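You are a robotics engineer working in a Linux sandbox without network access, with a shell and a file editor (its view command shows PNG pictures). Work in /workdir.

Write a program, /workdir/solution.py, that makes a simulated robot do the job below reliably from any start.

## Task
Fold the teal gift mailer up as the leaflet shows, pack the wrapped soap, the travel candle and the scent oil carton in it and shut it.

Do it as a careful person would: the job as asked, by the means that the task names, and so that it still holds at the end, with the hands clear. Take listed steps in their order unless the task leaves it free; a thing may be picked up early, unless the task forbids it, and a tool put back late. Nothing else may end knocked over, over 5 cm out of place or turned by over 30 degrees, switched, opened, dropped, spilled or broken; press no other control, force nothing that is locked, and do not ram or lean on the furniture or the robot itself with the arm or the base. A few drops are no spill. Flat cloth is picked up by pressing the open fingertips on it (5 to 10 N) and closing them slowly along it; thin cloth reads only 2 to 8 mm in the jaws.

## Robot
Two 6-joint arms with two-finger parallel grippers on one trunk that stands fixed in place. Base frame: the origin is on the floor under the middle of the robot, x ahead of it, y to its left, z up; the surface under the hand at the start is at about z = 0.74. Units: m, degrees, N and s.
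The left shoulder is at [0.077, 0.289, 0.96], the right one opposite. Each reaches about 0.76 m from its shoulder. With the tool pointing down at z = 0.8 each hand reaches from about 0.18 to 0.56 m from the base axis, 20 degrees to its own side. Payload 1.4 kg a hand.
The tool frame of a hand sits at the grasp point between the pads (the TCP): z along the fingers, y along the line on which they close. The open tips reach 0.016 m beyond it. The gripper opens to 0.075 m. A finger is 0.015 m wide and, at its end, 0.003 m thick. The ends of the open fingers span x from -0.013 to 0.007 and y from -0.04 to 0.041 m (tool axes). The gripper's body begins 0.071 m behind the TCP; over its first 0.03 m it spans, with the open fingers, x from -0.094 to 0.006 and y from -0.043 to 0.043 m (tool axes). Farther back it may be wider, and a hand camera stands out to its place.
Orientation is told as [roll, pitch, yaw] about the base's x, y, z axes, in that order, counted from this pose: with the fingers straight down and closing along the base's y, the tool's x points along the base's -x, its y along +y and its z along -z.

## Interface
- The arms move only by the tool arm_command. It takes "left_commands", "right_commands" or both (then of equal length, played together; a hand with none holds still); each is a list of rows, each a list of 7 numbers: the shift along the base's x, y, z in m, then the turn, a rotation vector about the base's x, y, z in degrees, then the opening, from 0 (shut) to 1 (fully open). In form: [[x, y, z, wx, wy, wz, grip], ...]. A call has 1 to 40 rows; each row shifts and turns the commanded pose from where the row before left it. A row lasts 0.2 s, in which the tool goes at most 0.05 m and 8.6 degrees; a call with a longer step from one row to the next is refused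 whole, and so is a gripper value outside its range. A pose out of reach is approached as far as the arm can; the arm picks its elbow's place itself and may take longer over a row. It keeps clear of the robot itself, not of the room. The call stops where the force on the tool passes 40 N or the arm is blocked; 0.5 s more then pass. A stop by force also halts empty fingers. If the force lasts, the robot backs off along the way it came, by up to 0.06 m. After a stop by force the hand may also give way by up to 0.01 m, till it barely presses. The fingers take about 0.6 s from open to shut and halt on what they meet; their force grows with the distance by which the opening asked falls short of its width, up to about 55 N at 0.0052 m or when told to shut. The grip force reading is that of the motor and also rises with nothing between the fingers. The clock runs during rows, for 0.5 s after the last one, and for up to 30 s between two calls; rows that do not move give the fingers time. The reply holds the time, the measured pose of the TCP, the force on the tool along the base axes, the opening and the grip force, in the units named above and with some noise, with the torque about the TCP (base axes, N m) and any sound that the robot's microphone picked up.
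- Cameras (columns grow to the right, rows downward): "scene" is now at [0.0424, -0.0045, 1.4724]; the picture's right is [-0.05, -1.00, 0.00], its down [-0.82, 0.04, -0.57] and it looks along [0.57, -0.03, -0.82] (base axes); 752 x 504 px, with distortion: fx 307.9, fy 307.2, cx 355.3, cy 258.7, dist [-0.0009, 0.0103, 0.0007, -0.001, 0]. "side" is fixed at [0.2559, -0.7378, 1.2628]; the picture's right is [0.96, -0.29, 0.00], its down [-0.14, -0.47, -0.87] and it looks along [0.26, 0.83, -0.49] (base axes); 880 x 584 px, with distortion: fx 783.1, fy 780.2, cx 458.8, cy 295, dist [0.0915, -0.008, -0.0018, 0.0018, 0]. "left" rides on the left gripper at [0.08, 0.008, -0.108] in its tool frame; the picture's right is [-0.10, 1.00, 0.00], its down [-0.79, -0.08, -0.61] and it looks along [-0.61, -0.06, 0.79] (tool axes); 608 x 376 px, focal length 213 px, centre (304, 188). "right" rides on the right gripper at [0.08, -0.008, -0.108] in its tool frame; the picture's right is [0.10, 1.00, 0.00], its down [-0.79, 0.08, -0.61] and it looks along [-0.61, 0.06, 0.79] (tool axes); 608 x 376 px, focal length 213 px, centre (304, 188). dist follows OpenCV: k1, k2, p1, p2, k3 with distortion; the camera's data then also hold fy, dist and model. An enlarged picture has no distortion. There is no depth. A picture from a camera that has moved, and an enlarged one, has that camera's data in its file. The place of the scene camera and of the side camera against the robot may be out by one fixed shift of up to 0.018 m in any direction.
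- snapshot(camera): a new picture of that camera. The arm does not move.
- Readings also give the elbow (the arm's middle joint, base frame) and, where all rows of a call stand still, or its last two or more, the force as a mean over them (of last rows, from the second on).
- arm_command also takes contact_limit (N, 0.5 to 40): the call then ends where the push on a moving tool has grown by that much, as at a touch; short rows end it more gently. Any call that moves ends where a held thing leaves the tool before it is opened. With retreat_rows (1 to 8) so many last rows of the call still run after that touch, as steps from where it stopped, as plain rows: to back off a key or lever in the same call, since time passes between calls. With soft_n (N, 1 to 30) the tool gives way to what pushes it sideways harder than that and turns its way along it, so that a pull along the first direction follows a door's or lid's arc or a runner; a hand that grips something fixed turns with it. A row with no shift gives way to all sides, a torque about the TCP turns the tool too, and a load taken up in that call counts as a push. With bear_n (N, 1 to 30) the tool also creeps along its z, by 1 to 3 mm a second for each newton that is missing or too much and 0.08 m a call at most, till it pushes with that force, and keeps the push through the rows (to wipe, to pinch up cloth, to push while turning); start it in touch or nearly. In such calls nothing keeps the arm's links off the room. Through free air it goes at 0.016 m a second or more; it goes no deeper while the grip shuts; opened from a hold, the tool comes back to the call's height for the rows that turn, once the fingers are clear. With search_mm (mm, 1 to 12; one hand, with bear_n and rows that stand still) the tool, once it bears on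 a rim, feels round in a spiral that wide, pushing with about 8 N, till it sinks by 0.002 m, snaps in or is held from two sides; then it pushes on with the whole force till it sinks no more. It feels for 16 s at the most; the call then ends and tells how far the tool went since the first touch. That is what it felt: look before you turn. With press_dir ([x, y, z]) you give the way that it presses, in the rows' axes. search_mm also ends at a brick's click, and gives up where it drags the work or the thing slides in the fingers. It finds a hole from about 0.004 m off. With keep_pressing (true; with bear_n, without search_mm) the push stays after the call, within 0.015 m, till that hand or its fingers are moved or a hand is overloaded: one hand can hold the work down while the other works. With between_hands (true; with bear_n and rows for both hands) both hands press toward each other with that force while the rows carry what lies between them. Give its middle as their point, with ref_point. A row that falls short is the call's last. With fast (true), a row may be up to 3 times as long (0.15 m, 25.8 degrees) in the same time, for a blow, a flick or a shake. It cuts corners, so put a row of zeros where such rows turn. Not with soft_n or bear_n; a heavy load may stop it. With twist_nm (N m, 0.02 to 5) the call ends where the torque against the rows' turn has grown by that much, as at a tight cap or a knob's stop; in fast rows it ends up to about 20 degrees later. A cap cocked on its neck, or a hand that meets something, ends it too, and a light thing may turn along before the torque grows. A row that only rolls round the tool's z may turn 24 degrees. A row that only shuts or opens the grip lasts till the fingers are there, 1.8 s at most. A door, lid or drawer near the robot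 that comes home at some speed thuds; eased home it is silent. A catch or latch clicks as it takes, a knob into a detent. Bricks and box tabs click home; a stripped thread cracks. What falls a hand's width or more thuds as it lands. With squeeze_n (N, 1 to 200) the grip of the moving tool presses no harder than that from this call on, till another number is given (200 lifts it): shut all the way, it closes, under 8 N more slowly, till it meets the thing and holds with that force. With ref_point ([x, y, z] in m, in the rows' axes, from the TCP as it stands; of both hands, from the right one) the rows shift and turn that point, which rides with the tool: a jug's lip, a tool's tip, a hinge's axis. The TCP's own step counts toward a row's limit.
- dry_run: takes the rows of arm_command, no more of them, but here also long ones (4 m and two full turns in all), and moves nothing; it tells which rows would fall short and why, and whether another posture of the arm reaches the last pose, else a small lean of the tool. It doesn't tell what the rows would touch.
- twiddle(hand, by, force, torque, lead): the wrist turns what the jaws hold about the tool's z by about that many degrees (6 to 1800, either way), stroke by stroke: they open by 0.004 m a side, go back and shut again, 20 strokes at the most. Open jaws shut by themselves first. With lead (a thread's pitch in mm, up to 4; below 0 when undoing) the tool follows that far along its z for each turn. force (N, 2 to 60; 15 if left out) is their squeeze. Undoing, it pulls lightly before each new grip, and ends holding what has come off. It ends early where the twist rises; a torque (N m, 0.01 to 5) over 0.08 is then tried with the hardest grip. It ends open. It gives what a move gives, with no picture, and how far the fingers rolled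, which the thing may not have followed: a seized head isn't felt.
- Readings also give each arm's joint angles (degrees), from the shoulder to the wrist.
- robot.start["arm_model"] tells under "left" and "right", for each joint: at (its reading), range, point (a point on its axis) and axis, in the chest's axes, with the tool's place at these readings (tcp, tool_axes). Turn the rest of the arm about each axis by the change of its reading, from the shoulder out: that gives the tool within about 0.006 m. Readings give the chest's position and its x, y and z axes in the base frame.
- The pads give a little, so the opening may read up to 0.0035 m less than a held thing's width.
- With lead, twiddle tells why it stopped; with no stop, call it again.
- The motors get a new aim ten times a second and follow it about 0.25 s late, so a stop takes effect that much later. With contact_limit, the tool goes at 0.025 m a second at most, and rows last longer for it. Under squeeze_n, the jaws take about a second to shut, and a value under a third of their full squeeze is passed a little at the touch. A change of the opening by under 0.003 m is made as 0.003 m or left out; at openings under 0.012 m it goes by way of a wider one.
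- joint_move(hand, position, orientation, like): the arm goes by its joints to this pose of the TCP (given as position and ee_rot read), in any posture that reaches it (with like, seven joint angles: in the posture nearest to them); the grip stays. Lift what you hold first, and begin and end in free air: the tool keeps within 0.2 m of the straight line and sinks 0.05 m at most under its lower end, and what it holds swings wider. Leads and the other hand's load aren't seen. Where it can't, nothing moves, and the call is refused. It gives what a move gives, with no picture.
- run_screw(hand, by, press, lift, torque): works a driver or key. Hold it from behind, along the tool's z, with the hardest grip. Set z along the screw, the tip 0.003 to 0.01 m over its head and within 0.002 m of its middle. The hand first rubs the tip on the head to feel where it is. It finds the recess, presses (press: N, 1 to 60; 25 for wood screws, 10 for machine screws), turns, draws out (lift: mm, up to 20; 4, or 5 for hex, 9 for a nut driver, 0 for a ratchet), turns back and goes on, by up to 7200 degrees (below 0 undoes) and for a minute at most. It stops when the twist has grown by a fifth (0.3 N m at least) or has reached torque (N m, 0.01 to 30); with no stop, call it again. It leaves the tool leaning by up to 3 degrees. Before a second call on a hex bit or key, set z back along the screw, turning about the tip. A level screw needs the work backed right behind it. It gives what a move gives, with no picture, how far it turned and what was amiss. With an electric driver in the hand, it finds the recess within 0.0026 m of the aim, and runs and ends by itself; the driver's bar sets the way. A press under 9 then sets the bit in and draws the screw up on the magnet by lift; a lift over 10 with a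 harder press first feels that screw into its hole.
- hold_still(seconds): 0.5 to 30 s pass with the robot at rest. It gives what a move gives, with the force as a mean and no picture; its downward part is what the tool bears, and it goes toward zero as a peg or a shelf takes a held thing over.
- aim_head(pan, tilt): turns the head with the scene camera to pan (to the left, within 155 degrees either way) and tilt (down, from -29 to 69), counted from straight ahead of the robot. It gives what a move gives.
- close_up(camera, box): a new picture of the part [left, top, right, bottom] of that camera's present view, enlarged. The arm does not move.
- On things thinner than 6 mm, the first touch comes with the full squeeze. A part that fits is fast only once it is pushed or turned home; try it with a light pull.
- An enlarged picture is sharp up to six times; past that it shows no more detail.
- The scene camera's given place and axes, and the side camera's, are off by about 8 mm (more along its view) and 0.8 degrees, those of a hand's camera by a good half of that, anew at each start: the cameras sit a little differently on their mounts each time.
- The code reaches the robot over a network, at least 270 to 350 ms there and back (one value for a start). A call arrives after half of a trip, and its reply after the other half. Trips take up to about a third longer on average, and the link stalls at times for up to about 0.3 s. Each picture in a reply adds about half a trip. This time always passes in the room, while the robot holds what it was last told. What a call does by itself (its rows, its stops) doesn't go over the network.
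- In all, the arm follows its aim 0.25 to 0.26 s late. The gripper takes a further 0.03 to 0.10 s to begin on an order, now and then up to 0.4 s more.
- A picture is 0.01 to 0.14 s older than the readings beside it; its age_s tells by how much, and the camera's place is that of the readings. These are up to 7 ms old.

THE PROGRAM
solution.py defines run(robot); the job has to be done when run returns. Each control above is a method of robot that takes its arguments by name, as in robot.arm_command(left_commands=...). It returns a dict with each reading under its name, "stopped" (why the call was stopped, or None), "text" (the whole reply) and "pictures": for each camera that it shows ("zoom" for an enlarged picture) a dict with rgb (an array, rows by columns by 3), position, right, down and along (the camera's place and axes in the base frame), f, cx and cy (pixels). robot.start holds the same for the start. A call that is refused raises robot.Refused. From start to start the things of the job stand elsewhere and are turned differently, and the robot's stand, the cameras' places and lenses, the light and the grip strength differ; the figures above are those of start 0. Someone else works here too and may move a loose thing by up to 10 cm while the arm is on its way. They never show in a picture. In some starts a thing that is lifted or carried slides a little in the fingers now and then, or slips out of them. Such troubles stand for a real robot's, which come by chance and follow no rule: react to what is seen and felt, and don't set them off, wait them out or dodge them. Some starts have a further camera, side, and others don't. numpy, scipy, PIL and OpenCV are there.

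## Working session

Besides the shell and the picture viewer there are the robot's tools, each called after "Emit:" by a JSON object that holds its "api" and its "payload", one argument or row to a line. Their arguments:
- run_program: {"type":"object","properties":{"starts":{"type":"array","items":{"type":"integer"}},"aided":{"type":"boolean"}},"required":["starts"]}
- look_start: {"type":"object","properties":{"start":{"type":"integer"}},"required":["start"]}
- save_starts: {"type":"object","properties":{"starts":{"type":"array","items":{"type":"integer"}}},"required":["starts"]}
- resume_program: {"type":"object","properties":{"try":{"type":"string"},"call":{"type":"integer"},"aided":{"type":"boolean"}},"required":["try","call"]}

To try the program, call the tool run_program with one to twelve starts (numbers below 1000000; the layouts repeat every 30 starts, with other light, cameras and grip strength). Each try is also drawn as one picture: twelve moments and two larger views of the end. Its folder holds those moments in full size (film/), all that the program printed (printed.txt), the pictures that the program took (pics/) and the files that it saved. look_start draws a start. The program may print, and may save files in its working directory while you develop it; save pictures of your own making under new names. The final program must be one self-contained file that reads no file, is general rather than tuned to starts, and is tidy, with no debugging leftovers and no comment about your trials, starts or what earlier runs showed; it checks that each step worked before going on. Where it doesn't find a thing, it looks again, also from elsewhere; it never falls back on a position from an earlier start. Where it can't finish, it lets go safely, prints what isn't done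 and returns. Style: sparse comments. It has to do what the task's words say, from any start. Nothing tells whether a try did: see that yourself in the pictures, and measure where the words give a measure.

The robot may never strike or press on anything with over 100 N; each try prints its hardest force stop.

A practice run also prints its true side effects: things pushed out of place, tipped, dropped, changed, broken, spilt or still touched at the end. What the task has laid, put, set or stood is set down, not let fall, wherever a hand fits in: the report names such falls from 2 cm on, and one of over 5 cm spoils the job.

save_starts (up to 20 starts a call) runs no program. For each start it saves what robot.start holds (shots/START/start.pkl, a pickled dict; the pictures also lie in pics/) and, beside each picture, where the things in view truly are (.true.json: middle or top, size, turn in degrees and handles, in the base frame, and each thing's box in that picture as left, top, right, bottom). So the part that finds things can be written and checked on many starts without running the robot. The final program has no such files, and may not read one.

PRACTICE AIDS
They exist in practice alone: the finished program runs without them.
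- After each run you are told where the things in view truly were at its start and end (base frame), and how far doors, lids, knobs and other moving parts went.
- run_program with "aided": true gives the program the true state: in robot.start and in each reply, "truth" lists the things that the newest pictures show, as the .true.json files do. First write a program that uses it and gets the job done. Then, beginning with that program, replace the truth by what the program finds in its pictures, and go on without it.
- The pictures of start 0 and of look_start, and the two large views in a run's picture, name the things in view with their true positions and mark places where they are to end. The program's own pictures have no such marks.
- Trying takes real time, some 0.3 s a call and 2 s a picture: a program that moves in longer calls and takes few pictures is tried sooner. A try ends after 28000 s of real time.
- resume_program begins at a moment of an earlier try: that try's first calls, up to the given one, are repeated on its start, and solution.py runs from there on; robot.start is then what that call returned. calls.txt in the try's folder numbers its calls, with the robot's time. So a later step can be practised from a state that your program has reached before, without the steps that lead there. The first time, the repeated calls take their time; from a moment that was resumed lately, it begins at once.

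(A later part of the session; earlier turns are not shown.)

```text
truly, at the end (base frame, m): teal gift mailer middle [0.42, 0.103, 0.741], turned -88.0 degrees; wrapped soap middle [0.424, 0.06, 0.753], turned 1.0 degrees; teal gift mailer inside top [0.424, 0.103, 0.743], turned -88.0 degrees; travel candle middle [0.435, 0.117, 0.755], turned -45.0 degrees; scent oil carton middle [0.421, 0.159, 0.755], turned 4.0 degrees; teal gift mailer left front ear middle [0.385, 0.192, 0.768], turned to 89.5 degrees (shut 90.0, open 0.0); teal gift mailer left wall top middle [0.416, 0.193, 0.796], turned to 92.1 degrees (shut 90.0, open 0.0); teal gift mailer left outer wall middle [0.416, 0.196, 0.769], turned to 89.5 degrees (shut 90.0, open 0.0); teal gift mailer left inner wall middle [0.416, 0.189, 0.769], turned to 87.2 degrees (shut 90.0, open 0.0); gift goods board middle [0.42, -0.178, 0.744], turned -29.0 degrees; teal gift mailer left lid wing middle [0.417, 0.183, 0.774], turned to 94.4 degrees (shut 90.0, open 0.0); teal gift mailer left back ear middle [0.446, 0.194, 0.767], turned to 89.5 degrees (shut 90.0, open 0.0); teal gift mailer front wall middle [0.366, 0.101, 0.769], turned to 89.2 degrees (shut 90.0, open 0.0); teal gift mailer tuck flap middle [0.369, 0.101, 0.768], turned to 88.3 degrees (shut 90.0, open 0.0); teal gift mailer lid middle [0.42, 0.103, 0.794], turned to 91.2 degrees (shut 90.0, open 0.0); teal gift mailer back wall middle [0.473, 0.105, 0.769], turned to 91.3 degrees (shut 90.0, open 0.0)
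truly, parts that move: teal gift mailer right front ear turns from 90 (shut) to 0 (open) degrees: -0 at the start, -55.5 to 165.5 on the way, 89.5 at the end; teal gift mailer right outer wall turns from 90 (shut) to 0 (open) degrees: -0 at the start, -0.1 to 90.5 on the way, 89.7 at the end; teal gift mailer right wall top turns from 90 (shut) to 0 (open) degrees: 0 at the start, -3.6 to 80.7 on the way, 76.2 at the end; teal gift mailer right inner wall turns from 90 (shut) to 0 (open) degrees: 0 at the start, -0.1 to 138.4 on the way, 102.8 at the end; teal gift mailer right back ear turns from 90 (shut) to 0 (open) degrees: 0 at the start, -26.4 to 163.7 on the way, 89.5 at the end; teal gift mailer front wall turns from 90 (shut) to 0 (open) degrees: 0 at the start, 0 to 154.9 on the way, 89.2 at the end; teal gift mailer back wall turns from 90 (shut) to 0 (open) degrees: -0 at the start, -0 to 148.5 on the way, 91.3 at the end; teal gift mailer right lid wing turns from 90 (shut) to 0 (open) degrees: 0 at the start, 0 to 172 on the way, 93 at the end
2.] F[ -0.4   0.4 -21.5] | lid=-0 tuck=-1 | [421. 102.   3.] 
  tuck 2.3 r:[115. -27. 135.] F[ 4.1  1.7 -2. ] | back=85 lid=-36 tuck=122 | [421. 102.   3.] 
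  eased r:[ 78. -24. 163.] F[-1.8 -1.1  0.9] | back=89 lid=-17 tuck=67 | [421. 102.   3.] 
  look 418 [432.3 106.8   2.1] 0.77/314 lid=-14 tuck=64 | off [11.3  4.8 -0.9] Lto 80!=93 Lin 100!=86
== fold_wing-1 call 418 t=965
  peak r:[ 74. -50. 105.] F[ 0.7  0.1 -0.2] l:[-11.  88.  39.] F[ -0.4   0.2 -13.7] | lid=-26 tuck=66 Rwi=172 | [420. 102.   2.] 
  look 446 [432.  106.4   1.8] 0.72/309 Lwi=0 Rwi=92 | off [11.   4.4 -0.2] Lto 80!=92 Lin 100!=87
== fold_wing1 call 446 t=1015
  peak l:[ 74.  51. 105.] F[ 1.4 -0.4 -0.3] r:[-22. -86.  36.] F[ -0.2  -0.7 -13.5] | lid=-27 Lto=92 Lwi=172 Rin=105 Rwi=93 | [420. 102.   2.] 
  look 479 [431.1 107.2   1.7] 0.71/303 Lwi=94 | off [11.1  4.2 -0.3] Lto 80!=92 Lin 100!=87
== crease_lid1 call 479 t=1071
  landed 2.0 r:[-12. -86.  61.] F[ 0.2  0.3 -0.9] | lid=-15 Lwi=94 Rto=74 |  
  landed 1.3 r:[-13. -87.  61.] F[ 0.3  0.2 -0.7] |  |  
  bearing r:[-14. -84.  60.] F[ -1.2  -2.1 -19.3] |  |  
  look 502 [431.6 107.9   1.9] 0.57/172 lid=38 tuck=-4 | off [11.6  4.9 -0.1] tuck -4!=66 Lto 80!=92 Lin 100!=87
  lid 37.6 68.5
== tuck_in1 call 506 t=1124
  landed 2.6 r:[-11. -85.  62.] F[ 0.4  0.5 -1.2] | back=91 lid=36 |  
  landed 0.5 r:[-11. -87.  62.] F[ 0.5  0.6 -1.2] |  |  
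  bearing r:[-14. -84.  61.] F[ -1.   -2.  -19.5] |  |  
  stage 2.6 l:[-21. -22. 103.] F[ 3.   0.1 -1.9] | back=90 lid=51 tuck=118 Rto=75 | [420. 103.   2.] 
   hidden 0.0
  stage 5.1 l:[-22. -22.  85.] F[ 1.2  0.5 -2.5] | lid=62 tuck=124 | [420. 103.   2.] 
   hidden 0.0
  stage 1.7 l:[-26. -22.  73.] F[-0.5  0.8 -2.2] | back=91 lid=69 tuck=116 | [420. 103.   2.] 
   hidden 0.0
  over (72, 4, 14) l:[-41. -20.  69.] F[-2.5  1.9  0.5] r:[-14. -84.  61.] F[ -1.   -2.1 -19.5] | lid=83 tuck=96 Rto=76 Rin=104 | [420. 103.   2.] 
  over (75, 4.5, -10) l:[-40. -19.  75.] F[-1.5  1.2 -0.8] r:[-14. -84.  61.] F[ -1.   -2.1 -19.5] | lid=85 tuck=94 | [420. 103.   2.] 
  pressed 4.2 l:[-40. -21.  68.] F[ -0.9  -0.8 -18.1] r:[-14. -84.  61.] F[ -1.1  -2.2 -19.3] | lid=91 tuck=88 | [420. 103.   2.] 
  look 545 [431.  107.5   1.8] 0.56/166 lid=90 tuck=88 | off [11.   4.5 -0.2] back 88!=91 Lto 80!=92 Lin 100!=87
  lid 87.2 88
The mailer is folded, packed and shut.
== end call 549 t=1191
END front=89 back=91 lid=91 tuck=88 Lfrea=90 Lbaea=90 Lou=90 Lto=92 Lin=87 Lwi=94 Rfrea=90 Rbaea=90 Rou=90 Rto=76 Rin=103 Rwi=93

start 155: the program ran to its end; ended at 1052 s after 495 calls; force stops 0; side effects: none; picture: runs/098_start155/film.png
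truly, at the start (base frame, m): teal gift mailer middle [0.387, 0.163, 0.741], turned -53.0 degrees; wrapped soap middle [0.411, -0.265, 0.759], turned -11.0 degrees; teal gift mailer inside top [0.39, 0.166, 0.743], turned -53.0 degrees; travel candle middle [0.437, -0.179, 0.761], turned -14.0 degrees; scent oil carton middle [0.451, -0.095, 0.761], turned -19.0 degrees; teal gift mailer front wall middle [0.322, 0.115, 0.741], turned to 0.0 degrees (shut 90.0, open 0.0); teal gift mailer left outer wall middle [0.315, 0.26, 0.741], turned to -0.0 degrees (shut 90.0, open 0.0); teal gift mailer back wall middle [0.453, 0.212, 0.741], turned to -0.0 degrees (shut 90.0, open 0.0); teal gift mailer left front ear middle [0.255, 0.206, 0.741], turned to -0.0 degrees (shut 90.0, open 0.0); teal gift mailer left wall top middle [0.296, 0.285, 0.741], turned to 0.0 degrees (shut 90.0, open 0.0); teal gift mailer left back ear middle [0.383, 0.302, 0.741], turned to 0.0 degrees (shut 90.0, open 0.0); teal gift mailer right outer wall middle [0.46, 0.066, 0.741], turned to -0.0 degrees (shut 90.0, open 0.0); teal gift mailer left inner wall middle [0.278, 0.309, 0.741], turned to 0.0 degrees (shut 90.0, open 0.0); teal gift mailer right front ear middle [0.391, 0.024, 0.741], turned to -0.0 degrees (shut 90.0, open 0.0); teal gift mailer right back ear middle [0.519, 0.121, 0.741], turned to 0.0 degrees (shut 90.0, open 0.0); teal gift mailer lid middle [0.516, 0.26, 0.741], turned to -0.0 degrees (shut 90.0, open 0.0)
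truly, at the end (base frame, m): teal gift mailer middle [0.432, 0.104, 0.741], turned -87.0 degrees; wrapped soap middle [0.436, 0.062, 0.753], turned 3.0 degrees; teal gift mailer inside top [0.436, 0.104, 0.743], turned -87.0 degrees; travel candle middle [0.448, 0.117, 0.755], turned -28.0 degrees; scent oil carton middle [0.43, 0.16, 0.755], turned 4.0 degrees; teal gift mailer left front ear middle [0.396, 0.192, 0.768], turned to 89.5 degrees (shut 90.0, open 0.0); teal gift mailer left wall top middle [0.427, 0.194, 0.797], turned to 89.3 degrees (shut 90.0, open 0.0); gift goods board middle [0.433, -0.178, 0.744], turned -14.0 degrees; teal gift mailer left outer wall middle [0.427, 0.197, 0.769], turned to 89.5 degrees (shut 90.0, open 0.0); teal gift mailer left inner wall middle [0.427, 0.19, 0.77], turned to 90.0 degrees (shut 90.0, open 0.0); teal gift mailer left lid wing middle [0.428, 0.185, 0.774], turned to 92.8 degrees (shut 90.0, open 0.0); teal gift mailer left back ear middle [0.457, 0.196, 0.767], turned to 89.5 degrees (shut 90.0, open 0.0); teal gift mailer front wall middle [0.378, 0.101, 0.769], turned to 89.3 degrees (shut 90.0, open 0.0); teal gift mailer tuck flap middle [0.381, 0.101, 0.768], turned to 88.2 degrees (shut 90.0, open 0.0); teal gift mailer lid middle [0.433, 0.104, 0.794], turned to 91.4 degrees (shut 90.0, open 0.0)
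truly, parts that move: teal gift mailer front wall turns from 90 (shut) to 0 (open) degrees: 0 at the start, 0 to 148.7 on the way, 89.3 at the end; teal gift mailer left outer wall turns from 90 (shut) to 0 (open) degrees: -0 at the start, -0.4 to 90.5 on the way, 89.5 at the end; teal gift mailer back wall turns from 90 (shut) to 0 (open) degrees: -0 at the start, -0 to 148.2 on the way, 91.1 at the end; teal gift mailer left front ear turns from 90 (shut) to 0 (open) degrees: -0 at the start, -33.5 to 153.1 on the way, 89.5 at the end; teal gift mailer left wall top turns from 90 (shut) to 0 (open) degrees: 0 at the start, 0 to 98.2 on the way, 89.3 at the end; teal gift mailer left back ear turns from 90 (shut) to 0 (open) degrees: 0 at the start, -25.4 to 172 on the way, 89.5 at the end; teal gift mailer right outer wall turns from 90 (shut) to 0 (open) degrees: -0 at the start, -0.1 to 90.9 on the way, 89.5 at the end; teal gift mailer left inner wall turns from 90 (shut) to 0 (open) degrees: 0 at the start, 0 to 109.8 on the way, 90 at the end
k 2.4 r:[119. -27. 136.] F[-0.7 -2.  -0.8] | back=84 lid=-36 tuck=123 | [434. 103.   2.] 
  eased r:[ 80. -23. 165.] F[-3.  -2.9  1.6] | back=89 lid=-18 tuck=68 | [434. 103.   2.] 
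  look 366 [442.4 103.7   2.6] 0.79/324 lid=-15 tuck=65 | off [8.4 0.7 0.6] Lto 80!=90 Lin 100!=90
== fold_wing-1 call 366 t=836
  peak r:[ 77. -49. 105.] F[-1.1 -2.6  1.4] l:[-13.  88.  38.] F[ -0.2   0.4 -13.8] | lid=-27 tuck=66 Lou=90 Rwi=172 | [433. 102.   2.] 
  look 397 [442.3 103.    2.6] 0.77/328 Rwi=93 | off [9.3 1.  0.6] Lto 80!=89 Lin 100!=90
== fold_wing1 call 397 t=889
  peak l:[ 74.  52. 105.] F[ 3.3 -1.5 -1.6] r:[-19. -85.  39.] F[  0.2  -0.3 -13.9] | Lto=89 Lwi=172 Rin=99 Rwi=94 | [433. 104.   3.] 
  look 428 [441.8 105.8   3. ] 0.78/333 Lwi=91 | off [8.8 0.8 0. ] Lto 80!=89 Lin 100!=90
== crease_lid1 call 428 t=942
  landed 2.5 r:[-10. -86.  63.] F[ 0.4  0.6 -1.3] | lid=-15 Lwi=93 |  
  landed 1.0 r:[ -9. -87.  62.] F[ 0.2  0.3 -0.9] |  |  
  bearing r:[-11. -84.  61.] F[ -1.8  -2.7 -18.7] | Rto=90 Rin=90 |  
  look 450 [441.6 105.1   2.9] 0.63/201 lid=36 | off [ 8.6  1.1 -0.1] lid 36!=32 Lto 80!=89 Lin 100!=90
  lid 31.7 68.3
== tuck_in1 call 454 t=992
  landed 2.1 r:[ -9. -86.  62.] F[ 0.5  0.6 -1.3] | back=91 lid=32 Rto=94 Rin=86 |  
  landed 1.4 r:[-10. -87.  61.] F[ 0.2  0.1 -0.7] |  |  
  bearing r:[-10. -85.  61.] F[ -1.1  -1.9 -19.3] | Rto=95 |  
  stage 2.7 l:[-21. -21. 102.] F[ 3.1 -0.4 -1.9] | lid=49 tuck=118 | [433. 104.   3.] 
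   hidden 0.0
  stage 3.0 l:[-24. -22.  83.] F[ 1.9  0.7 -0.9] | lid=62 tuck=122 | [433. 104.   3.] 
   hidden 0.0
  stage 3.6 l:[-24. -22.  73.] F[ 0.6  0.2 -2.3] | lid=68 tuck=118 | [433. 104.   3.] 
   hidden 0.0
  ! 481 arm_command stopped in row 3 (left hand): the held thing left the tool; the commanded pose is now the measured one []
  over (72, 4, 14) l:[-44. -20.  67.] F[-1.8  1.9  0.2] r:[-11. -85.  61.] F[ 0.1  0.1 -1.8] | lid=84 tuck=95 Rto=93 | [432. 104.   3.] 
  over (75, 4.5, -10) l:[-43. -19.  73.] F[-0.7  0.9 -1.1] r:[-11. -85.  61.] F[ 0.1  0.  -1.7] | lid=85 tuck=94 | [432. 104.   3.] 
  pressed 1.5 l:[-44. -20.  65.] F[ -0.7  -0.3 -17.5] r:[-11. -85.  61.] F[ 0.2  0.1 -1.8] | lid=91 tuck=88 | [432. 104.   3.] 
  look 491 [441.  104.8   3.7] 0.53/157 lid=90 tuck=88 | off [9.  0.8 0.7] Lto 80!=89 Lin 100!=90
  lid 87.8 92
The mailer is folded, packed and shut.
== end call 495 t=1052
END front=89 back=91 lid=91 tuck=88 Lfrea=90 Lbaea=90 Lou=90 Lto=89 Lin=90 Lwi=93 Rfrea=90 Rbaea=90 Rou=90 Rto=93 Rin=86 Rwi=94

start 152: the program ran to its end; ended at 1123 s after 508 calls; force stops 0; side effects: none; picture: runs/098_start152/film.png
truly, at the start (base frame, m): teal gift mailer middle [0.455, 0.201, 0.741], turned -97.0 degrees; wrapped soap middle [0.475, -0.156, 0.759], turned -35.0 degrees; teal gift mailer inside top [0.459, 0.2, 0.743], turned -97.0 degrees; travel candle middle [0.534, -0.087, 0.761], turned -38.0 degrees; scent oil carton middle [0.581, -0.016, 0.761], turned -43.0 degrees; teal gift mailer front wall middle [0.375, 0.211, 0.741], turned to 0.0 degrees (shut 90.0, open 0.0); teal gift mailer right front ear middle [0.361, 0.098, 0.741], turned to -0.0 degrees (shut 90.0, open 0.0); teal gift mailer left front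 ear middle [0.39, 0.324, 0.741], turned to -0.0 degrees (shut 90.0, open 0.0); teal gift mailer right outer wall middle [0.439, 0.081, 0.741], turned to -0.0 degrees (shut 90.0, open 0.0); teal gift mailer left outer wall middle [0.471, 0.321, 0.741], turned to -0.0 degrees (shut 90.0, open 0.0); teal gift mailer right wall top middle [0.435, 0.05, 0.741], turned to 0.0 degrees (shut 90.0, open 0.0); teal gift mailer left wall top middle [0.475, 0.351, 0.741], turned to 0.0 degrees (shut 90.0, open 0.0); teal gift mailer back wall middle [0.536, 0.19, 0.741], turned to -0.0 degrees (shut 90.0, open 0.0); teal gift mailer right inner wall middle [0.431, 0.02, 0.741], turned to 0.0 degrees (shut 90.0, open 0.0); teal gift mailer left inner wall middle [0.479, 0.381, 0.741], turned to 0.0 degrees (shut 90.0, open 0.0); teal gift mailer right back ear middle [0.52, 0.078, 0.741], turned to 0.0 degrees (shut 90.0, open 0.0)
truly, at the end (base frame, m): teal gift mailer middle [0.419, 0.101, 0.741], turned -88.0 degrees; wrapped soap middle [0.424, 0.054, 0.753], turned 3.0 degrees; teal gift mailer inside top [0.423, 0.101, 0.743], turned -88.0 degrees; travel candle middle [0.435, 0.112, 0.755], turned -55.0 degrees; scent oil carton middle [0.42, 0.154, 0.755], turned 2.0 degrees; teal gift mailer left front ear middle [0.386, 0.19, 0.768], turned to 89.5 degrees (shut 90.0, open 0.0); teal gift mailer left wall top middle [0.416, 0.191, 0.796], turned to 93.3 degrees (shut 90.0, open 0.0); teal gift mailer left outer wall middle [0.416, 0.194, 0.769], turned to 89.5 degrees (shut 90.0, open 0.0); teal gift mailer left inner wall middle [0.416, 0.187, 0.769], turned to 85.9 degrees (shut 90.0, open 0.0); teal gift mailer left lid wing middle [0.417, 0.181, 0.774], turned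 to 93.1 degrees (shut 90.0, open 0.0); teal gift mailer left back ear middle [0.446, 0.191, 0.767], turned to 89.5 degrees (shut 90.0, open 0.0); teal gift mailer front wall middle [0.365, 0.099, 0.769], turned to 89.3 degrees (shut 90.0, open 0.0); teal gift mailer tuck flap middle [0.368, 0.099, 0.768], turned to 88.1 degrees (shut 90.0, open 0.0); teal gift mailer lid middle [0.419, 0.101, 0.794], turned to 91.4 degrees (shut 90.0, open 0.0)
truly, parts that move: teal gift mailer front wall turns from 90 (shut) to 0 (open) degrees: 0 at the start, 0 to 152.5 on the way, 89.3 at the end; teal gift mailer right front ear turns from 90 (shut) to 0 (open) degrees: -0 at the start, -47.9 to 165.1 on the way, 89.5 at the end; teal gift mailer left front ear turns from 90 (shut) to 0 (open) degrees: -0 at the start, -47.9 to 151.9 on the way, 89.5 at the end; teal gift mailer right outer wall turns from 90 (shut) to 0 (open) degrees: -0 at the start, -0.1 to 90.5 on the way, 89.5 at the end; teal gift mailer left outer wall turns from 90 (shut) to 0 (open) degrees: -0 at the start, -0.4 to 90.5 on the way, 89.5 at the end; teal gift mailer right wall top turns from 90 (shut) to 0 (open) degrees: 0 at the start, -0.1 to 97.9 on the way, 93.3 at the end; teal gift mailer left wall top turns from 90 (shut) to 0 (open) degrees: 0 at the start, 0 to 98.3 on the way, 93.3 at the end; teal gift mailer back wall turns from 90 (shut) to 0 (open) degrees: -0 at the start, -0 to 149.4 on the way, 91.1 at the end
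.8 -1.6 -3.9] | Lou=90 |  
  bearing l:[-7. 89. 63.] F[  0.3  -0.8 -23.2] | Lou=90 |  
  astride 2.3 r:[ 60. -25. 170.] F[-0.5 -0.7  0.1] l:[-7. 89. 61.] F[  0.4  -0.8 -23.3] |  | [417.  99.   2.] 
  tuck 2.3 r:[118. -28. 137.] F[ 1.6 -0.1 -1.9] | back=85 lid=-36 tuck=123 | [417.  99.   2.] 
  eased r:[ 80. -25. 163.] F[-3.2 -2.9  1.1] | back=89 lid=-17 tuck=67 | [417.  99.   2.] 
  look 380 [419.9  93.7   1.6] 0.81/332 lid=-15 tuck=66 | off [ 2.9 -5.3 -0.4] Lto 80!=93 Lin 100!=86
== fold_wing-1 call 380 t=892
  peak r:[ 77. -51. 105.] F[-1.  -1.3  1. ] l:[-10.  89.  36.] F[ -2.    0.4 -10.2] | lid=-27 tuck=66 Lto=94 Rwi=172 | [416.  99.   2.] 
  look 412 [420.2  94.3   1.5] 0.73/315 Lwi=0 Rwi=92 | off [ 3.2 -5.7 -0.5] Lto 80!=93 Lin 100!=86
== fold_wing1 call 412 t=950
  peak l:[ 76.  51. 106.] F[ 1.5 -0.4 -0.9] r:[-17. -89.  41.] F[ -0.    0.2 -14.5] | Lto=93 Lwi=172 Rto=85 Rwi=93 | [417. 100.   1.] 
  look 440 [421.9  95.2   1.4] 0.74/316 Lwi=93 | off [ 2.9 -4.8 -0.6] Lto 80!=93 Lin 100!=86
== crease_lid1 call 440 t=1003
  landed 1.9 r:[ -9. -86.  62.] F[ 0.3  0.4 -1.1] | lid=-16 Lwi=93 |  
  bearing r:[ -7. -87.  61.] F[ -1.4  -1.  -19.7] | Rto=94 Rin=86 |  
  look 464 [421.9  95.4   1.5] 0.56/169 lid=36 tuck=-3 | off [ 2.9 -4.6 -0.5] tuck -3!=66 Lto 80!=93 Lin 100!=86
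  lid 38.3 67.8
== tuck_in1 call 468 t=1058
  landed 1.3 r:[-10. -87.  61.] F[ 0.2  0.5 -0.9] | back=91 lid=36 Rto=93 |  
  bearing r:[ -9. -88.  59.] F[ -1.3  -0.9 -19.8] | Rto=94 |  
  stage 2.0 l:[-24. -23. 101.] F[ 2.2  1.3 -0.4] | back=90 lid=57 tuck=114 | [419. 101.   2.] 
   hidden 0.0
  stage 3.7 l:[-28. -24.  80.] F[1.6 2.6 1.2] | lid=70 tuck=116 | [419. 101.   2.] 
   hidden 0.0
  stage 2.4 l:[-27. -22.  69.] F[-0.5  2.6  0.8] | lid=72 tuck=115 | [419. 101.   2.] 
   hidden 0.0
  over (72, 4, 14) l:[-40. -19.  71.] F[-1.9  0.9 -2. ] r:[ -8. -88.  61.] F[ -1.3  -1.  -19.8] | lid=80 tuck=98 | [419. 101.   2.] 
  over (75, 4.5, -10) l:[-40. -19.  74.] F[-1.6  1.2 -0.4] r:[ -8. -88.  61.] F[ -1.3  -1.  -19.8] | back=91 lid=84 tuck=95 | [419. 101.   2.] 
  pressed 2.5 l:[-40. -20.  66.] F[ -0.9  -0.9 -17.8] r:[ -8. -88.  61.] F[ -1.3  -0.9 -19.9] | lid=92 tuck=88 | [419. 101.   2.] 
  look 504 [421.9  95.3   1.5] 0.58/172 lid=90 tuck=88 | off [ 2.9 -5.7 -0.5] Lto 80!=93 Lin 100!=86
  lid 87.1 88
The mailer is folded, packed and shut.
== end call 508 t=1123
END front=89 back=91 lid=91 tuck=88 Lfrea=90 Lbaea=90 Lou=90 Lto=93 Lin=86 Lwi=93 Rfrea=90 Rbaea=90 Rou=90 Rto=93 Rin=86 Rwi=93

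start 158: the program ran to its end; ended at 1065 s after 502 calls; force stops 0; side effects: none; picture: runs/098_start158/film.png
truly, at the start (base frame, m): teal gift mailer middle [0.454, 0.151, 0.741], turned -71.0 degrees; wrapped soap middle [0.524, -0.142, 0.759], turned -63.0 degrees; teal gift mailer inside top [0.458, 0.152, 0.743], turned -71.0 degrees; travel candle middle [0.607, -0.108, 0.761], turned -66.0 degrees; scent oil carton middle [0.682, -0.067, 0.761], turned -71.0 degrees; teal gift mailer right front ear middle [0.416, 0.017, 0.741], turned to -0.0 degrees (shut 90.0, open 0.0); teal gift mailer left front ear middle [0.34, 0.231, 0.741], turned to -0.0 degrees (shut 90.0, open 0.0); teal gift mailer front wall middle [0.377, 0.124, 0.741], turned to 0.0 degrees (shut 90.0, open 0.0); teal gift mailer left outer wall middle [0.414, 0.265, 0.741], turned to -0.0 degrees (shut 90.0, open 0.0); teal gift mailer right inner wall middle [0.515, -0.021, 0.741], turned to 0.0 degrees (shut 90.0, open 0.0); teal gift mailer right wall top middle [0.505, 0.008, 0.741], turned to 0.0 degrees (shut 90.0, open 0.0); teal gift mailer left wall top middle [0.403, 0.294, 0.741], turned to 0.0 degrees (shut 90.0, open 0.0); teal gift mailer right outer wall middle [0.494, 0.037, 0.741], turned to -0.0 degrees (shut 90.0, open 0.0); teal gift mailer left inner wall middle [0.393, 0.323, 0.741], turned to 0.0 degrees (shut 90.0, open 0.0); teal gift mailer left back ear middle [0.492, 0.285, 0.741], turned to 0.0 degrees (shut 90.0, open 0.0); teal gift mailer back wall middle [0.531, 0.178, 0.741], turned to -0.0 degrees (shut 90.0, open 0.0)
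truly, at the end (base frame, m): teal gift mailer middle [0.423, 0.05, 0.741], turned -90.0 degrees; wrapped soap middle [0.422, 0.003, 0.753], turned -179.0 degrees; teal gift mailer inside top [0.427, 0.05, 0.743], turned -90.0 degrees; travel candle middle [0.439, 0.06, 0.755], turned -83.0 degrees; scent oil carton middle [0.429, 0.101, 0.755], turned 180.0 degrees; teal gift mailer left front ear middle [0.393, 0.141, 0.768], turned to 89.5 degrees (shut 90.0, open 0.0); teal gift mailer left wall top middle [0.423, 0.14, 0.796], turned to 92.2 degrees (shut 90.0, open 0.0); teal gift mailer left outer wall middle [0.424, 0.144, 0.769], turned to 89.5 degrees (shut 90.0, open 0.0); teal gift mailer left inner wall middle [0.423, 0.137, 0.769], turned to 87.1 degrees (shut 90.0, open 0.0); teal gift mailer left lid wing middle [0.424, 0.131, 0.774], turned to 92.8 degrees (shut 90.0, open 0.0); teal gift mailer left back ear middle [0.453, 0.14, 0.767], turned to 89.5 degrees (shut 90.0, open 0.0); teal gift mailer right front ear middle [0.392, -0.04, 0.768], turned to 89.5 degrees (shut 90.0, open 0.0); teal gift mailer right wall top middle [0.423, -0.04, 0.797], turned to 83.0 degrees (shut 90.0, open 0.0); teal gift mailer right outer wall middle [0.423, -0.043, 0.769], turned to 89.5 degrees (shut 90.0, open 0.0); teal gift mailer right inner wall middle [0.423, -0.036, 0.77], turned to 96.2 degrees (shut 90.0, open 0.0)
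truly, parts that move: teal gift mailer right front ear turns from 90 (shut) to 0 (open) degrees: -0 at the start, -37.5 to 165 on the way, 89.5 at the end; teal gift mailer left front ear turns from 90 (shut) to 0 (open) degrees: -0 at the start, -37.5 to 153 on the way, 89.5 at the end; teal gift mailer front wall turns from 90 (shut) to 0 (open) degrees: 0 at the start, 0 to 149.7 on the way, 89.3 at the end; teal gift mailer left outer wall turns from 90 (shut) to 0 (open) degrees: -0 at the start, -0.4 to 90.5 on the way, 89.5 at the end; teal gift mailer right inner wall turns from 90 (shut) to 0 (open) degrees: 0 at the start, 0 to 110.6 on the way, 96.2 at the end; teal gift mailer right wall top turns from 90 (shut) to 0 (open) degrees: 0 at the start, 0 to 95.3 on the way, 83 at the end; teal gift mailer left wall top turns from 90 (shut) to 0 (open) degrees: 0 at the start, 0 to 98.4 on the way, 92.2 at the end; teal gift mailer right outer wall turns from 90 (shut) to 0 (open) degrees: -0 at the start, -0.1 to 90.5 on the way, 89.5 at the end
.8 -1.6 -3.7] | front=89 |  
  bearing l:[-8. 87. 61.] F[ -0.5   0.6 -20.7] | Lto=94 Lin=86 |  
  astride 2.3 r:[ 58. -27. 172.] F[-0.9 -0.7  0.3] l:[-7. 87. 62.] F[ -0.4   0.4 -21.2] | lid=-0 | [422.  48.   1.] 
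  tuck 2.3 r:[117. -30. 138.] F[ 3.6  1.3 -2.4] | back=85 lid=-35 tuck=123 | [422.  48.   1.] 
  eased r:[ 80. -27. 164.] F[-3.  -1.7  0.8] | back=89 lid=-17 tuck=67 | [422.  48.   1.] 
  look 372 [425.6  49.    0.1] 0.81/328 lid=-15 tuck=66 | off [ 3.6 -0.  -0.9] Lto 80!=93 Lin 100!=86 Rin 100!=97
== fold_wing-1 call 372 t=851
  peak r:[ 74. -50. 105.] F[ 1.8  2.  -1.1] l:[-9. 91. 37.] F[ -1.6   0.4 -11. ] | lid=-25 tuck=66 Rwi=172 | [422.  51.   1.] 
  look 404 [426.6  50.   -0.5] 0.76/325 Rwi=94 | off [ 3.6  0.  -0.5] Lto 80!=92 Lin 100!=87 Rin 100!=97
== fold_wing1 call 404 t=904
  peak l:[ 77.  52. 105.] F[ 3.6 -2.6 -2.4] r:[-19. -86.  39.] F[ -0.7  -0.6 -13.7] | lid=-28 Lto=92 Lwi=172 Rwi=95 | [423.  51.   0.] 
  look 432 [426.7  50.1  -0.7] 0.75/320 Lwi=92 | off [ 3.7 -0.9 -0.7] Lto 80!=92 Lin 100!=87
== crease_lid1 call 432 t=954
  landed 0.3 r:[-12. -88.  62.] F[ 0.9  1.4 -2.8] | lid=-16 Lwi=93 |  
  bearing r:[-11. -87.  62.] F[ -0.2  -0.2 -21.9] |  |  
  look 458 [427.   49.9  -0.9] 0.48/194 lid=36 tuck=56 | off [ 4.  -0.1 -0.9] tuck 56!=66 Lto 80!=92 Lin 100!=87
  lid 38.0 68.3
== tuck_in1 call 462 t=1007
  landed 0.2 r:[-12. -88.  62.] F[ 0.9  1.3 -2.4] | back=91 lid=36 |  
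  bearing r:[-13. -85.  61.] F[ -0.5  -0.8 -20.9] |  |  
  stage 2.2 l:[-22. -24. 101.] F[ 2.7  1.3 -0.8] | back=90 lid=56 tuck=117 | [423.  50.   0.] 
   hidden 0.0
  stage 1.7 l:[-25. -23.  82.] F[ 2.7  1.  -1.1] | lid=66 tuck=119 | [423.  50.   0.] 
   hidden 0.0
  stage 3.5 l:[-24. -23.  73.] F[ 0.2  1.8 -1. ] | lid=70 tuck=115 | [423.  50.   0.] 
   hidden 0.0
  over (72, 4, 14) l:[-37. -20.  71.] F[-2.   1.4 -1.5] r:[-12. -86.  62.] F[ -0.5  -0.6 -21.2] | back=91 lid=82 tuck=97 | [423.  50.   0.] 
  over (75, 4.5, -10) l:[-37. -19.  75.] F[-1.7  1.  -1.4] r:[-12. -86.  62.] F[ -0.5  -0.6 -21.2] | lid=85 tuck=95 | [423.  50.   0.] 
  pressed 4.7 l:[-37. -20.  69.] F[ -0.8  -1.3 -18.8] r:[-12. -86.  62.] F[ -0.5  -0.7 -21.1] | lid=91 tuck=88 | [423.  50.   0.] 
  look 498 [426.9  49.7  -0.9] 0.48/141 lid=90 tuck=88 | off [ 3.9 -0.3 -0.9] Lto 80!=92 Lin 100!=87
  lid 89.1 88
The mailer is folded, packed and shut.
== end call 502 t=1065
END front=89 back=91 lid=91 tuck=88 Lfrea=90 Lbaea=90 Lou=90 Lto=92 Lin=87 Lwi=93 Rfrea=90 Rbaea=90 Rou=90 Rto=83 Rin=96 Rwi=95

start 166: the program ran to its end; ended at 1401 s after 662 calls; force stops 1, the hardest at 40 N; side effects: none; picture: runs/098_start166/film.png
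truly, at the start (base frame, m): teal gift mailer middle [0.33, 0.225, 0.741], turned -98.0 degrees; wrapped soap middle [0.274, -0.272, 0.759], turned -13.0 degrees; teal gift mailer inside top [0.334, 0.224, 0.743], turned -98.0 degrees; travel candle middle [0.303, -0.187, 0.761], turned -16.0 degrees; scent oil carton middle [0.32, -0.103, 0.761], turned -21.0 degrees; teal gift mailer back wall middle [0.411, 0.213, 0.741], turned to -0.0 degrees (shut 90.0, open 0.0); teal gift mailer front wall middle [0.25, 0.236, 0.741], turned to 0.0 degrees (shut 90.0, open 0.0); teal gift mailer right outer wall middle [0.312, 0.105, 0.741], turned to -0.0 degrees (shut 90.0, open 0.0); teal gift mailer right back ear middle [0.393, 0.101, 0.741], turned to 0.0 degrees (shut 90.0, open 0.0); gift goods board middle [0.299, -0.186, 0.744], turned -16.0 degrees; teal gift mailer right front ear middle [0.234, 0.124, 0.741], turned to -0.0 degrees (shut 90.0, open 0.0); teal gift mailer left outer wall middle [0.348, 0.344, 0.741], turned to -0.0 degrees (shut 90.0, open 0.0); teal gift mailer right wall top middle [0.308, 0.074, 0.741], turned to 0.0 degrees (shut 90.0, open 0.0); teal gift mailer left back ear middle [0.426, 0.325, 0.741], turned to 0.0 degrees (shut 90.0, open 0.0); teal gift mailer left front ear middle [0.267, 0.349, 0.741], turned to -0.0 degrees (shut 90.0, open 0.0); teal gift mailer lid middle [0.49, 0.201, 0.741], turned to -0.0 degrees (shut 90.0, open 0.0)
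truly, at the end (base frame, m): teal gift mailer middle [0.442, 0.057, 0.741], turned -94.0 degrees; wrapped soap middle [0.43, 0.023, 0.753], turned -4.0 degrees; teal gift mailer inside top [0.446, 0.057, 0.743], turned -94.0 degrees; travel candle middle [0.449, 0.071, 0.755], turned -99.0 degrees; scent oil carton middle [0.441, 0.115, 0.755], turned 0.0 degrees; gift goods board middle [0.296, -0.208, 0.744], turned -21.0 degrees; teal gift mailer left front ear middle [0.417, 0.149, 0.768], turned to 89.5 degrees (shut 90.0, open 0.0); teal gift mailer left wall top middle [0.448, 0.147, 0.796], turned to 91.9 degrees (shut 90.0, open 0.0); teal gift mailer left outer wall middle [0.448, 0.151, 0.769], turned to 89.5 degrees (shut 90.0, open 0.0); teal gift mailer left inner wall middle [0.447, 0.143, 0.769], turned to 87.3 degrees (shut 90.0, open 0.0); teal gift mailer left lid wing middle [0.448, 0.136, 0.774], turned to 98.6 degrees (shut 90.0, open 0.0); teal gift mailer left back ear middle [0.478, 0.145, 0.767], turned to 89.5 degrees (shut 90.0, open 0.0); teal gift mailer front wall middle [0.388, 0.061, 0.769], turned to 89.4 degrees (shut 90.0, open 0.0); teal gift mailer tuck flap middle [0.391, 0.06, 0.768], turned to 88.0 degrees (shut 90.0, open 0.0)
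truly, parts that move: teal gift mailer back wall turns from 90 (shut) to 0 (open) degrees: -0 at the start, -0 to 149.3 on the way, 91 at the end; teal gift mailer front wall turns from 90 (shut) to 0 (open) degrees: 0 at the start, 0 to 150.5 on the way, 89.4 at the end; teal gift mailer right outer wall turns from 90 (shut) to 0 (open) degrees: -0 at the start, -0.1 to 90.6 on the way, 89.5 at the end; teal gift mailer right back ear turns from 90 (shut) to 0 (open) degrees: 0 at the start, -28.3 to 167 on the way, 89.5 at the end; teal gift mailer right front ear turns from 90 (shut) to 0 (open) degrees: -0 at the start, -40.4 to 167.7 on the way, 89.5 at the end; teal gift mailer left outer wall turns from 90 (shut) to 0 (open) degrees: -0 at the start, -0.4 to 90.5 on the way, 89.5 at the end; teal gift mailer right wall top turns from 90 (shut) to 0 (open) degrees: 0 at the start, 0 to 98.4 on the way, 94.5 at the end; teal gift mailer left back ear turns from 90 (shut) to 0 (open) degrees: 0 at the start, -28.3 to 172 on the way, 89.5 at the end
 -3.8 -16.9] | Rto=95 Rin=85 |  
  look 568 [433.   68.1  -1.9] 0.65/222 lid=38 | off [7.  6.1 1.1] Lto 80!=92 Lin 100!=87
  lid 34.9 65.2
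== tuck_in1 call 572 t=1249
  landed 3.4 r:[ -8. -85.  62.] F[ 0.2  0.  -1.3] | back=91 lid=33 Rto=94 |  
  landed 1.2 r:[ -9. -87.  63.] F[ 0.2 -0.  -1.5] |  |  
  bearing r:[-12. -83.  62.] F[ -1.4  -3.2 -18.9] | Rto=95 |  
  stage 1.8 l:[-22. -21. 102.] F[ 2.9 -0.3 -2.1] | lid=51 tuck=117 | [425.  61.  -3.] 
   hidden 0.0
  ! 587 arm_command stopped in row 2 (left hand): the held thing left the tool; the commanded pose is now the measured one []
  stage 5.2 l:[-22. -21.  85.] F[-0.3 -0.2 -2. ] | lid=68 tuck=103 | [440.  59.  -5.] 
   hidden 1.0
   HALTED the tuck flap does not go in
  look 602 [446.   64.6  -3.9] 0.57/159 tuck=-3 | off [7.  5.6 1.1] tuck -3!=68 Lto 80!=92 Lin 100!=87
  lid 40.0 69.1
== tuck_in2 call 606 t=1308
  landed 2.9 r:[-12. -85.  61.] F[ 0.3  0.2 -1.3] | lid=38 tuck=68 |  
  landed 1.2 r:[-12. -87.  62.] F[ 0.3  0.1 -1.2] |  |  
  bearing r:[-15. -82.  60.] F[ -1.2  -3.1 -18. ] |  |  
  stage 3.2 l:[-24. -23.  97.] F[2.1 0.9 0.3] | lid=56 tuck=114 | [439.  57.  -5.] 
   hidden 0.0
  stage 2.0 l:[-25. -23.  79.] F[2.3 1.1 0.3] | back=90 lid=68 tuck=117 | [439.  57.  -5.] 
   hidden 0.0
  stage 4.4 l:[-23. -24.  73.] F[ 1.4  0.6 -1.9] | lid=70 tuck=115 | [439.  57.  -5.] 
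   hidden 0.0
  ! 637 arm_command stopped in row 4 (left hand): the held thing left the tool; the commanded pose is now the measured one []
  over (72, 4, 14) l:[-36. -22.  74.] F[-1.8  0.8 -2.7] r:[-13. -85.  62.] F[-0.1  0.8 -2.4] | back=91 lid=80 tuck=98 Rwi=110 | [443.  57.  -4.] HANDS 38
  over (75, 4.5, -10) l:[-36. -22.  82.] F[-1.4  0.3 -3.6] r:[-12. -85.  62.] F[-0.1  0.8 -2.4] | Rwi=110 | [443.  57.  -4.] HANDS 38
  pressed 14.9 l:[-37. -23.  79.] F[ -0.6  -1.9 -21.4] r:[-12. -85.  62.] F[-0.2  0.8 -2.2] | lid=83 tuck=96 Rwi=115 | [443.  57.  -4.] 
  look 647 [449.3  63.5  -2.5] 0.55/162 lid=90 tuck=88 | off [7.3 6.5 1.5] tuck 88!=97 Lto 80!=92 Lin 100!=87
  lid 84.4 88
== press_lid1 call 651 t=1376
  pressed 4.8 l:[-44. -17.  69.] F[ -0.7  -1.7 -19.1] r:[-182. -491.  182.] F[ 0.3 -0.2 -1.1] | lid=92 tuck=88 Rwi=99 | [442.  57.  -4.] 
  look 658 [448.9  63.5  -2.5] 0.58/169  | off [6.9 6.5 1.5] Lto 80!=92 Lin 100!=87
  lid 87.3 88
The mailer is folded, packed and shut.
== end call 662 t=1401
END front=89 back=91 lid=92 tuck=88 Lfrea=90 Lbaea=90 Lou=90 Lto=92 Lin=87 Lwi=99 Rfrea=90 Rbaea=90 Rou=90 Rto=94 Rin=85 Rwi=99

start 173: the program ran to its end; ended at 1088 s after 516 calls; force stops 0; side effects: none; picture: runs/098_start173/film.png
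truly, at the start (base frame, m): teal gift mailer middle [0.307, 0.221, 0.741], turned -122.0 degrees; wrapped soap middle [0.464, -0.151, 0.759], turned 97.0 degrees; teal gift mailer inside top [0.31, 0.219, 0.743], turned -122.0 degrees; travel candle middle [0.374, -0.152, 0.761], turned 94.0 degrees; scent oil carton middle [0.29, -0.165, 0.761], turned 89.0 degrees; teal gift mailer right outer wall middle [0.244, 0.118, 0.741], turned to -0.0 degrees (shut 90.0, open 0.0); teal gift mailer back wall middle [0.377, 0.178, 0.741], turned to -0.0 degrees (shut 90.0, open 0.0); teal gift mailer right back ear middle [0.316, 0.082, 0.741], turned to 0.0 degrees (shut 90.0, open 0.0); teal gift mailer front wall middle [0.238, 0.263, 0.741], turned to 0.0 degrees (shut 90.0, open 0.0); teal gift mailer right wall top middle [0.228, 0.091, 0.741], turned to 0.0 degrees (shut 90.0, open 0.0); teal gift mailer right front ear middle [0.179, 0.166, 0.741], turned to -0.0 degrees (shut 90.0, open 0.0); teal gift mailer right inner wall middle [0.212, 0.065, 0.741], turned to 0.0 degrees (shut 90.0, open 0.0); teal gift mailer lid middle [0.445, 0.136, 0.741], turned to -0.0 degrees (shut 90.0, open 0.0); teal gift mailer right lid wing middle [0.392, 0.049, 0.741], turned to 0.0 degrees (shut 90.0, open 0.0); teal gift mailer left outer wall middle [0.37, 0.324, 0.741], turned to -0.0 degrees (shut 90.0, open 0.0); teal gift mailer left back ear middle [0.435, 0.276, 0.741], turned to 0.0 degrees (shut 90.0, open 0.0)
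truly, at the end (base frame, m): teal gift mailer middle [0.423, 0.054, 0.742], turned -88.0 degrees; wrapped soap middle [0.421, 0.032, 0.753], turned -2.0 degrees; teal gift mailer inside top [0.427, 0.055, 0.743], turned -88.0 degrees; travel candle middle [0.438, 0.08, 0.755], turned 78.0 degrees; scent oil carton middle [0.418, 0.115, 0.755], turned 7.0 degrees; gift goods board middle [0.375, -0.156, 0.744], turned 94.0 degrees; teal gift mailer left front ear middle [0.388, 0.143, 0.768], turned to 89.5 degrees (shut 90.0, open 0.0); teal gift mailer left wall top middle [0.419, 0.145, 0.796], turned to 93.2 degrees (shut 90.0, open 0.0); teal gift mailer left outer wall middle [0.419, 0.148, 0.769], turned to 89.5 degrees (shut 90.0, open 0.0); teal gift mailer left inner wall middle [0.419, 0.141, 0.769], turned to 86.0 degrees (shut 90.0, open 0.0); teal gift mailer left lid wing middle [0.42, 0.134, 0.774], turned to 96.8 degrees (shut 90.0, open 0.0); teal gift mailer left back ear middle [0.449, 0.146, 0.767], turned to 89.5 degrees (shut 90.0, open 0.0); teal gift mailer front wall middle [0.368, 0.052, 0.769], turned to 89.2 degrees (shut 90.0, open 0.0); teal gift mailer tuck flap middle [0.371, 0.053, 0.768], turned to 88.3 degrees (shut 90.0, open 0.0)
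truly, parts that move: teal gift mailer right outer wall turns from 90 (shut) to 0 (open) degrees: -0 at the start, -0.1 to 90.5 on the way, 89.5 at the end; teal gift mailer back wall turns from 90 (shut) to 0 (open) degrees: -0 at the start, -0 to 150.3 on the way, 91.3 at the end; teal gift mailer right back ear turns from 90 (shut) to 0 (open) degrees: 0 at the start, -32.4 to 164.9 on the way, 89.5 at the end; teal gift mailer front wall turns from 90 (shut) to 0 (open) degrees: 0 at the start, 0 to 149.8 on the way, 89.2 at the end; teal gift mailer right wall top turns from 90 (shut) to 0 (open) degrees: 0 at the start, 0 to 97.3 on the way, 94.9 at the end; teal gift mailer right front ear turns from 90 (shut) to 0 (open) degrees: -0 at the start, -37.7 to 168.2 on the way, 89.5 at the end; teal gift mailer right inner wall turns from 90 (shut) to 0 (open) degrees: 0 at the start, 0 to 110 on the way, 84.8 at the end; teal gift mailer lid turns from 90 (shut) to 0 (open) degrees: -0 at the start, -34.2 to 91.3 on the way, 91.2 at the end
6.   0.] 
  eased r:[ 80. -27. 164.] F[-2.1 -0.7  0.9] | back=89 lid=-16 tuck=66 | [419.  56.   0.] 
  look 382 [426.1  67.    0.1] 0.69/280 lid=-13 tuck=63 Rwi=2 | off [ 7.1 11.   0.1] Lto 80!=95 Lin 100!=85
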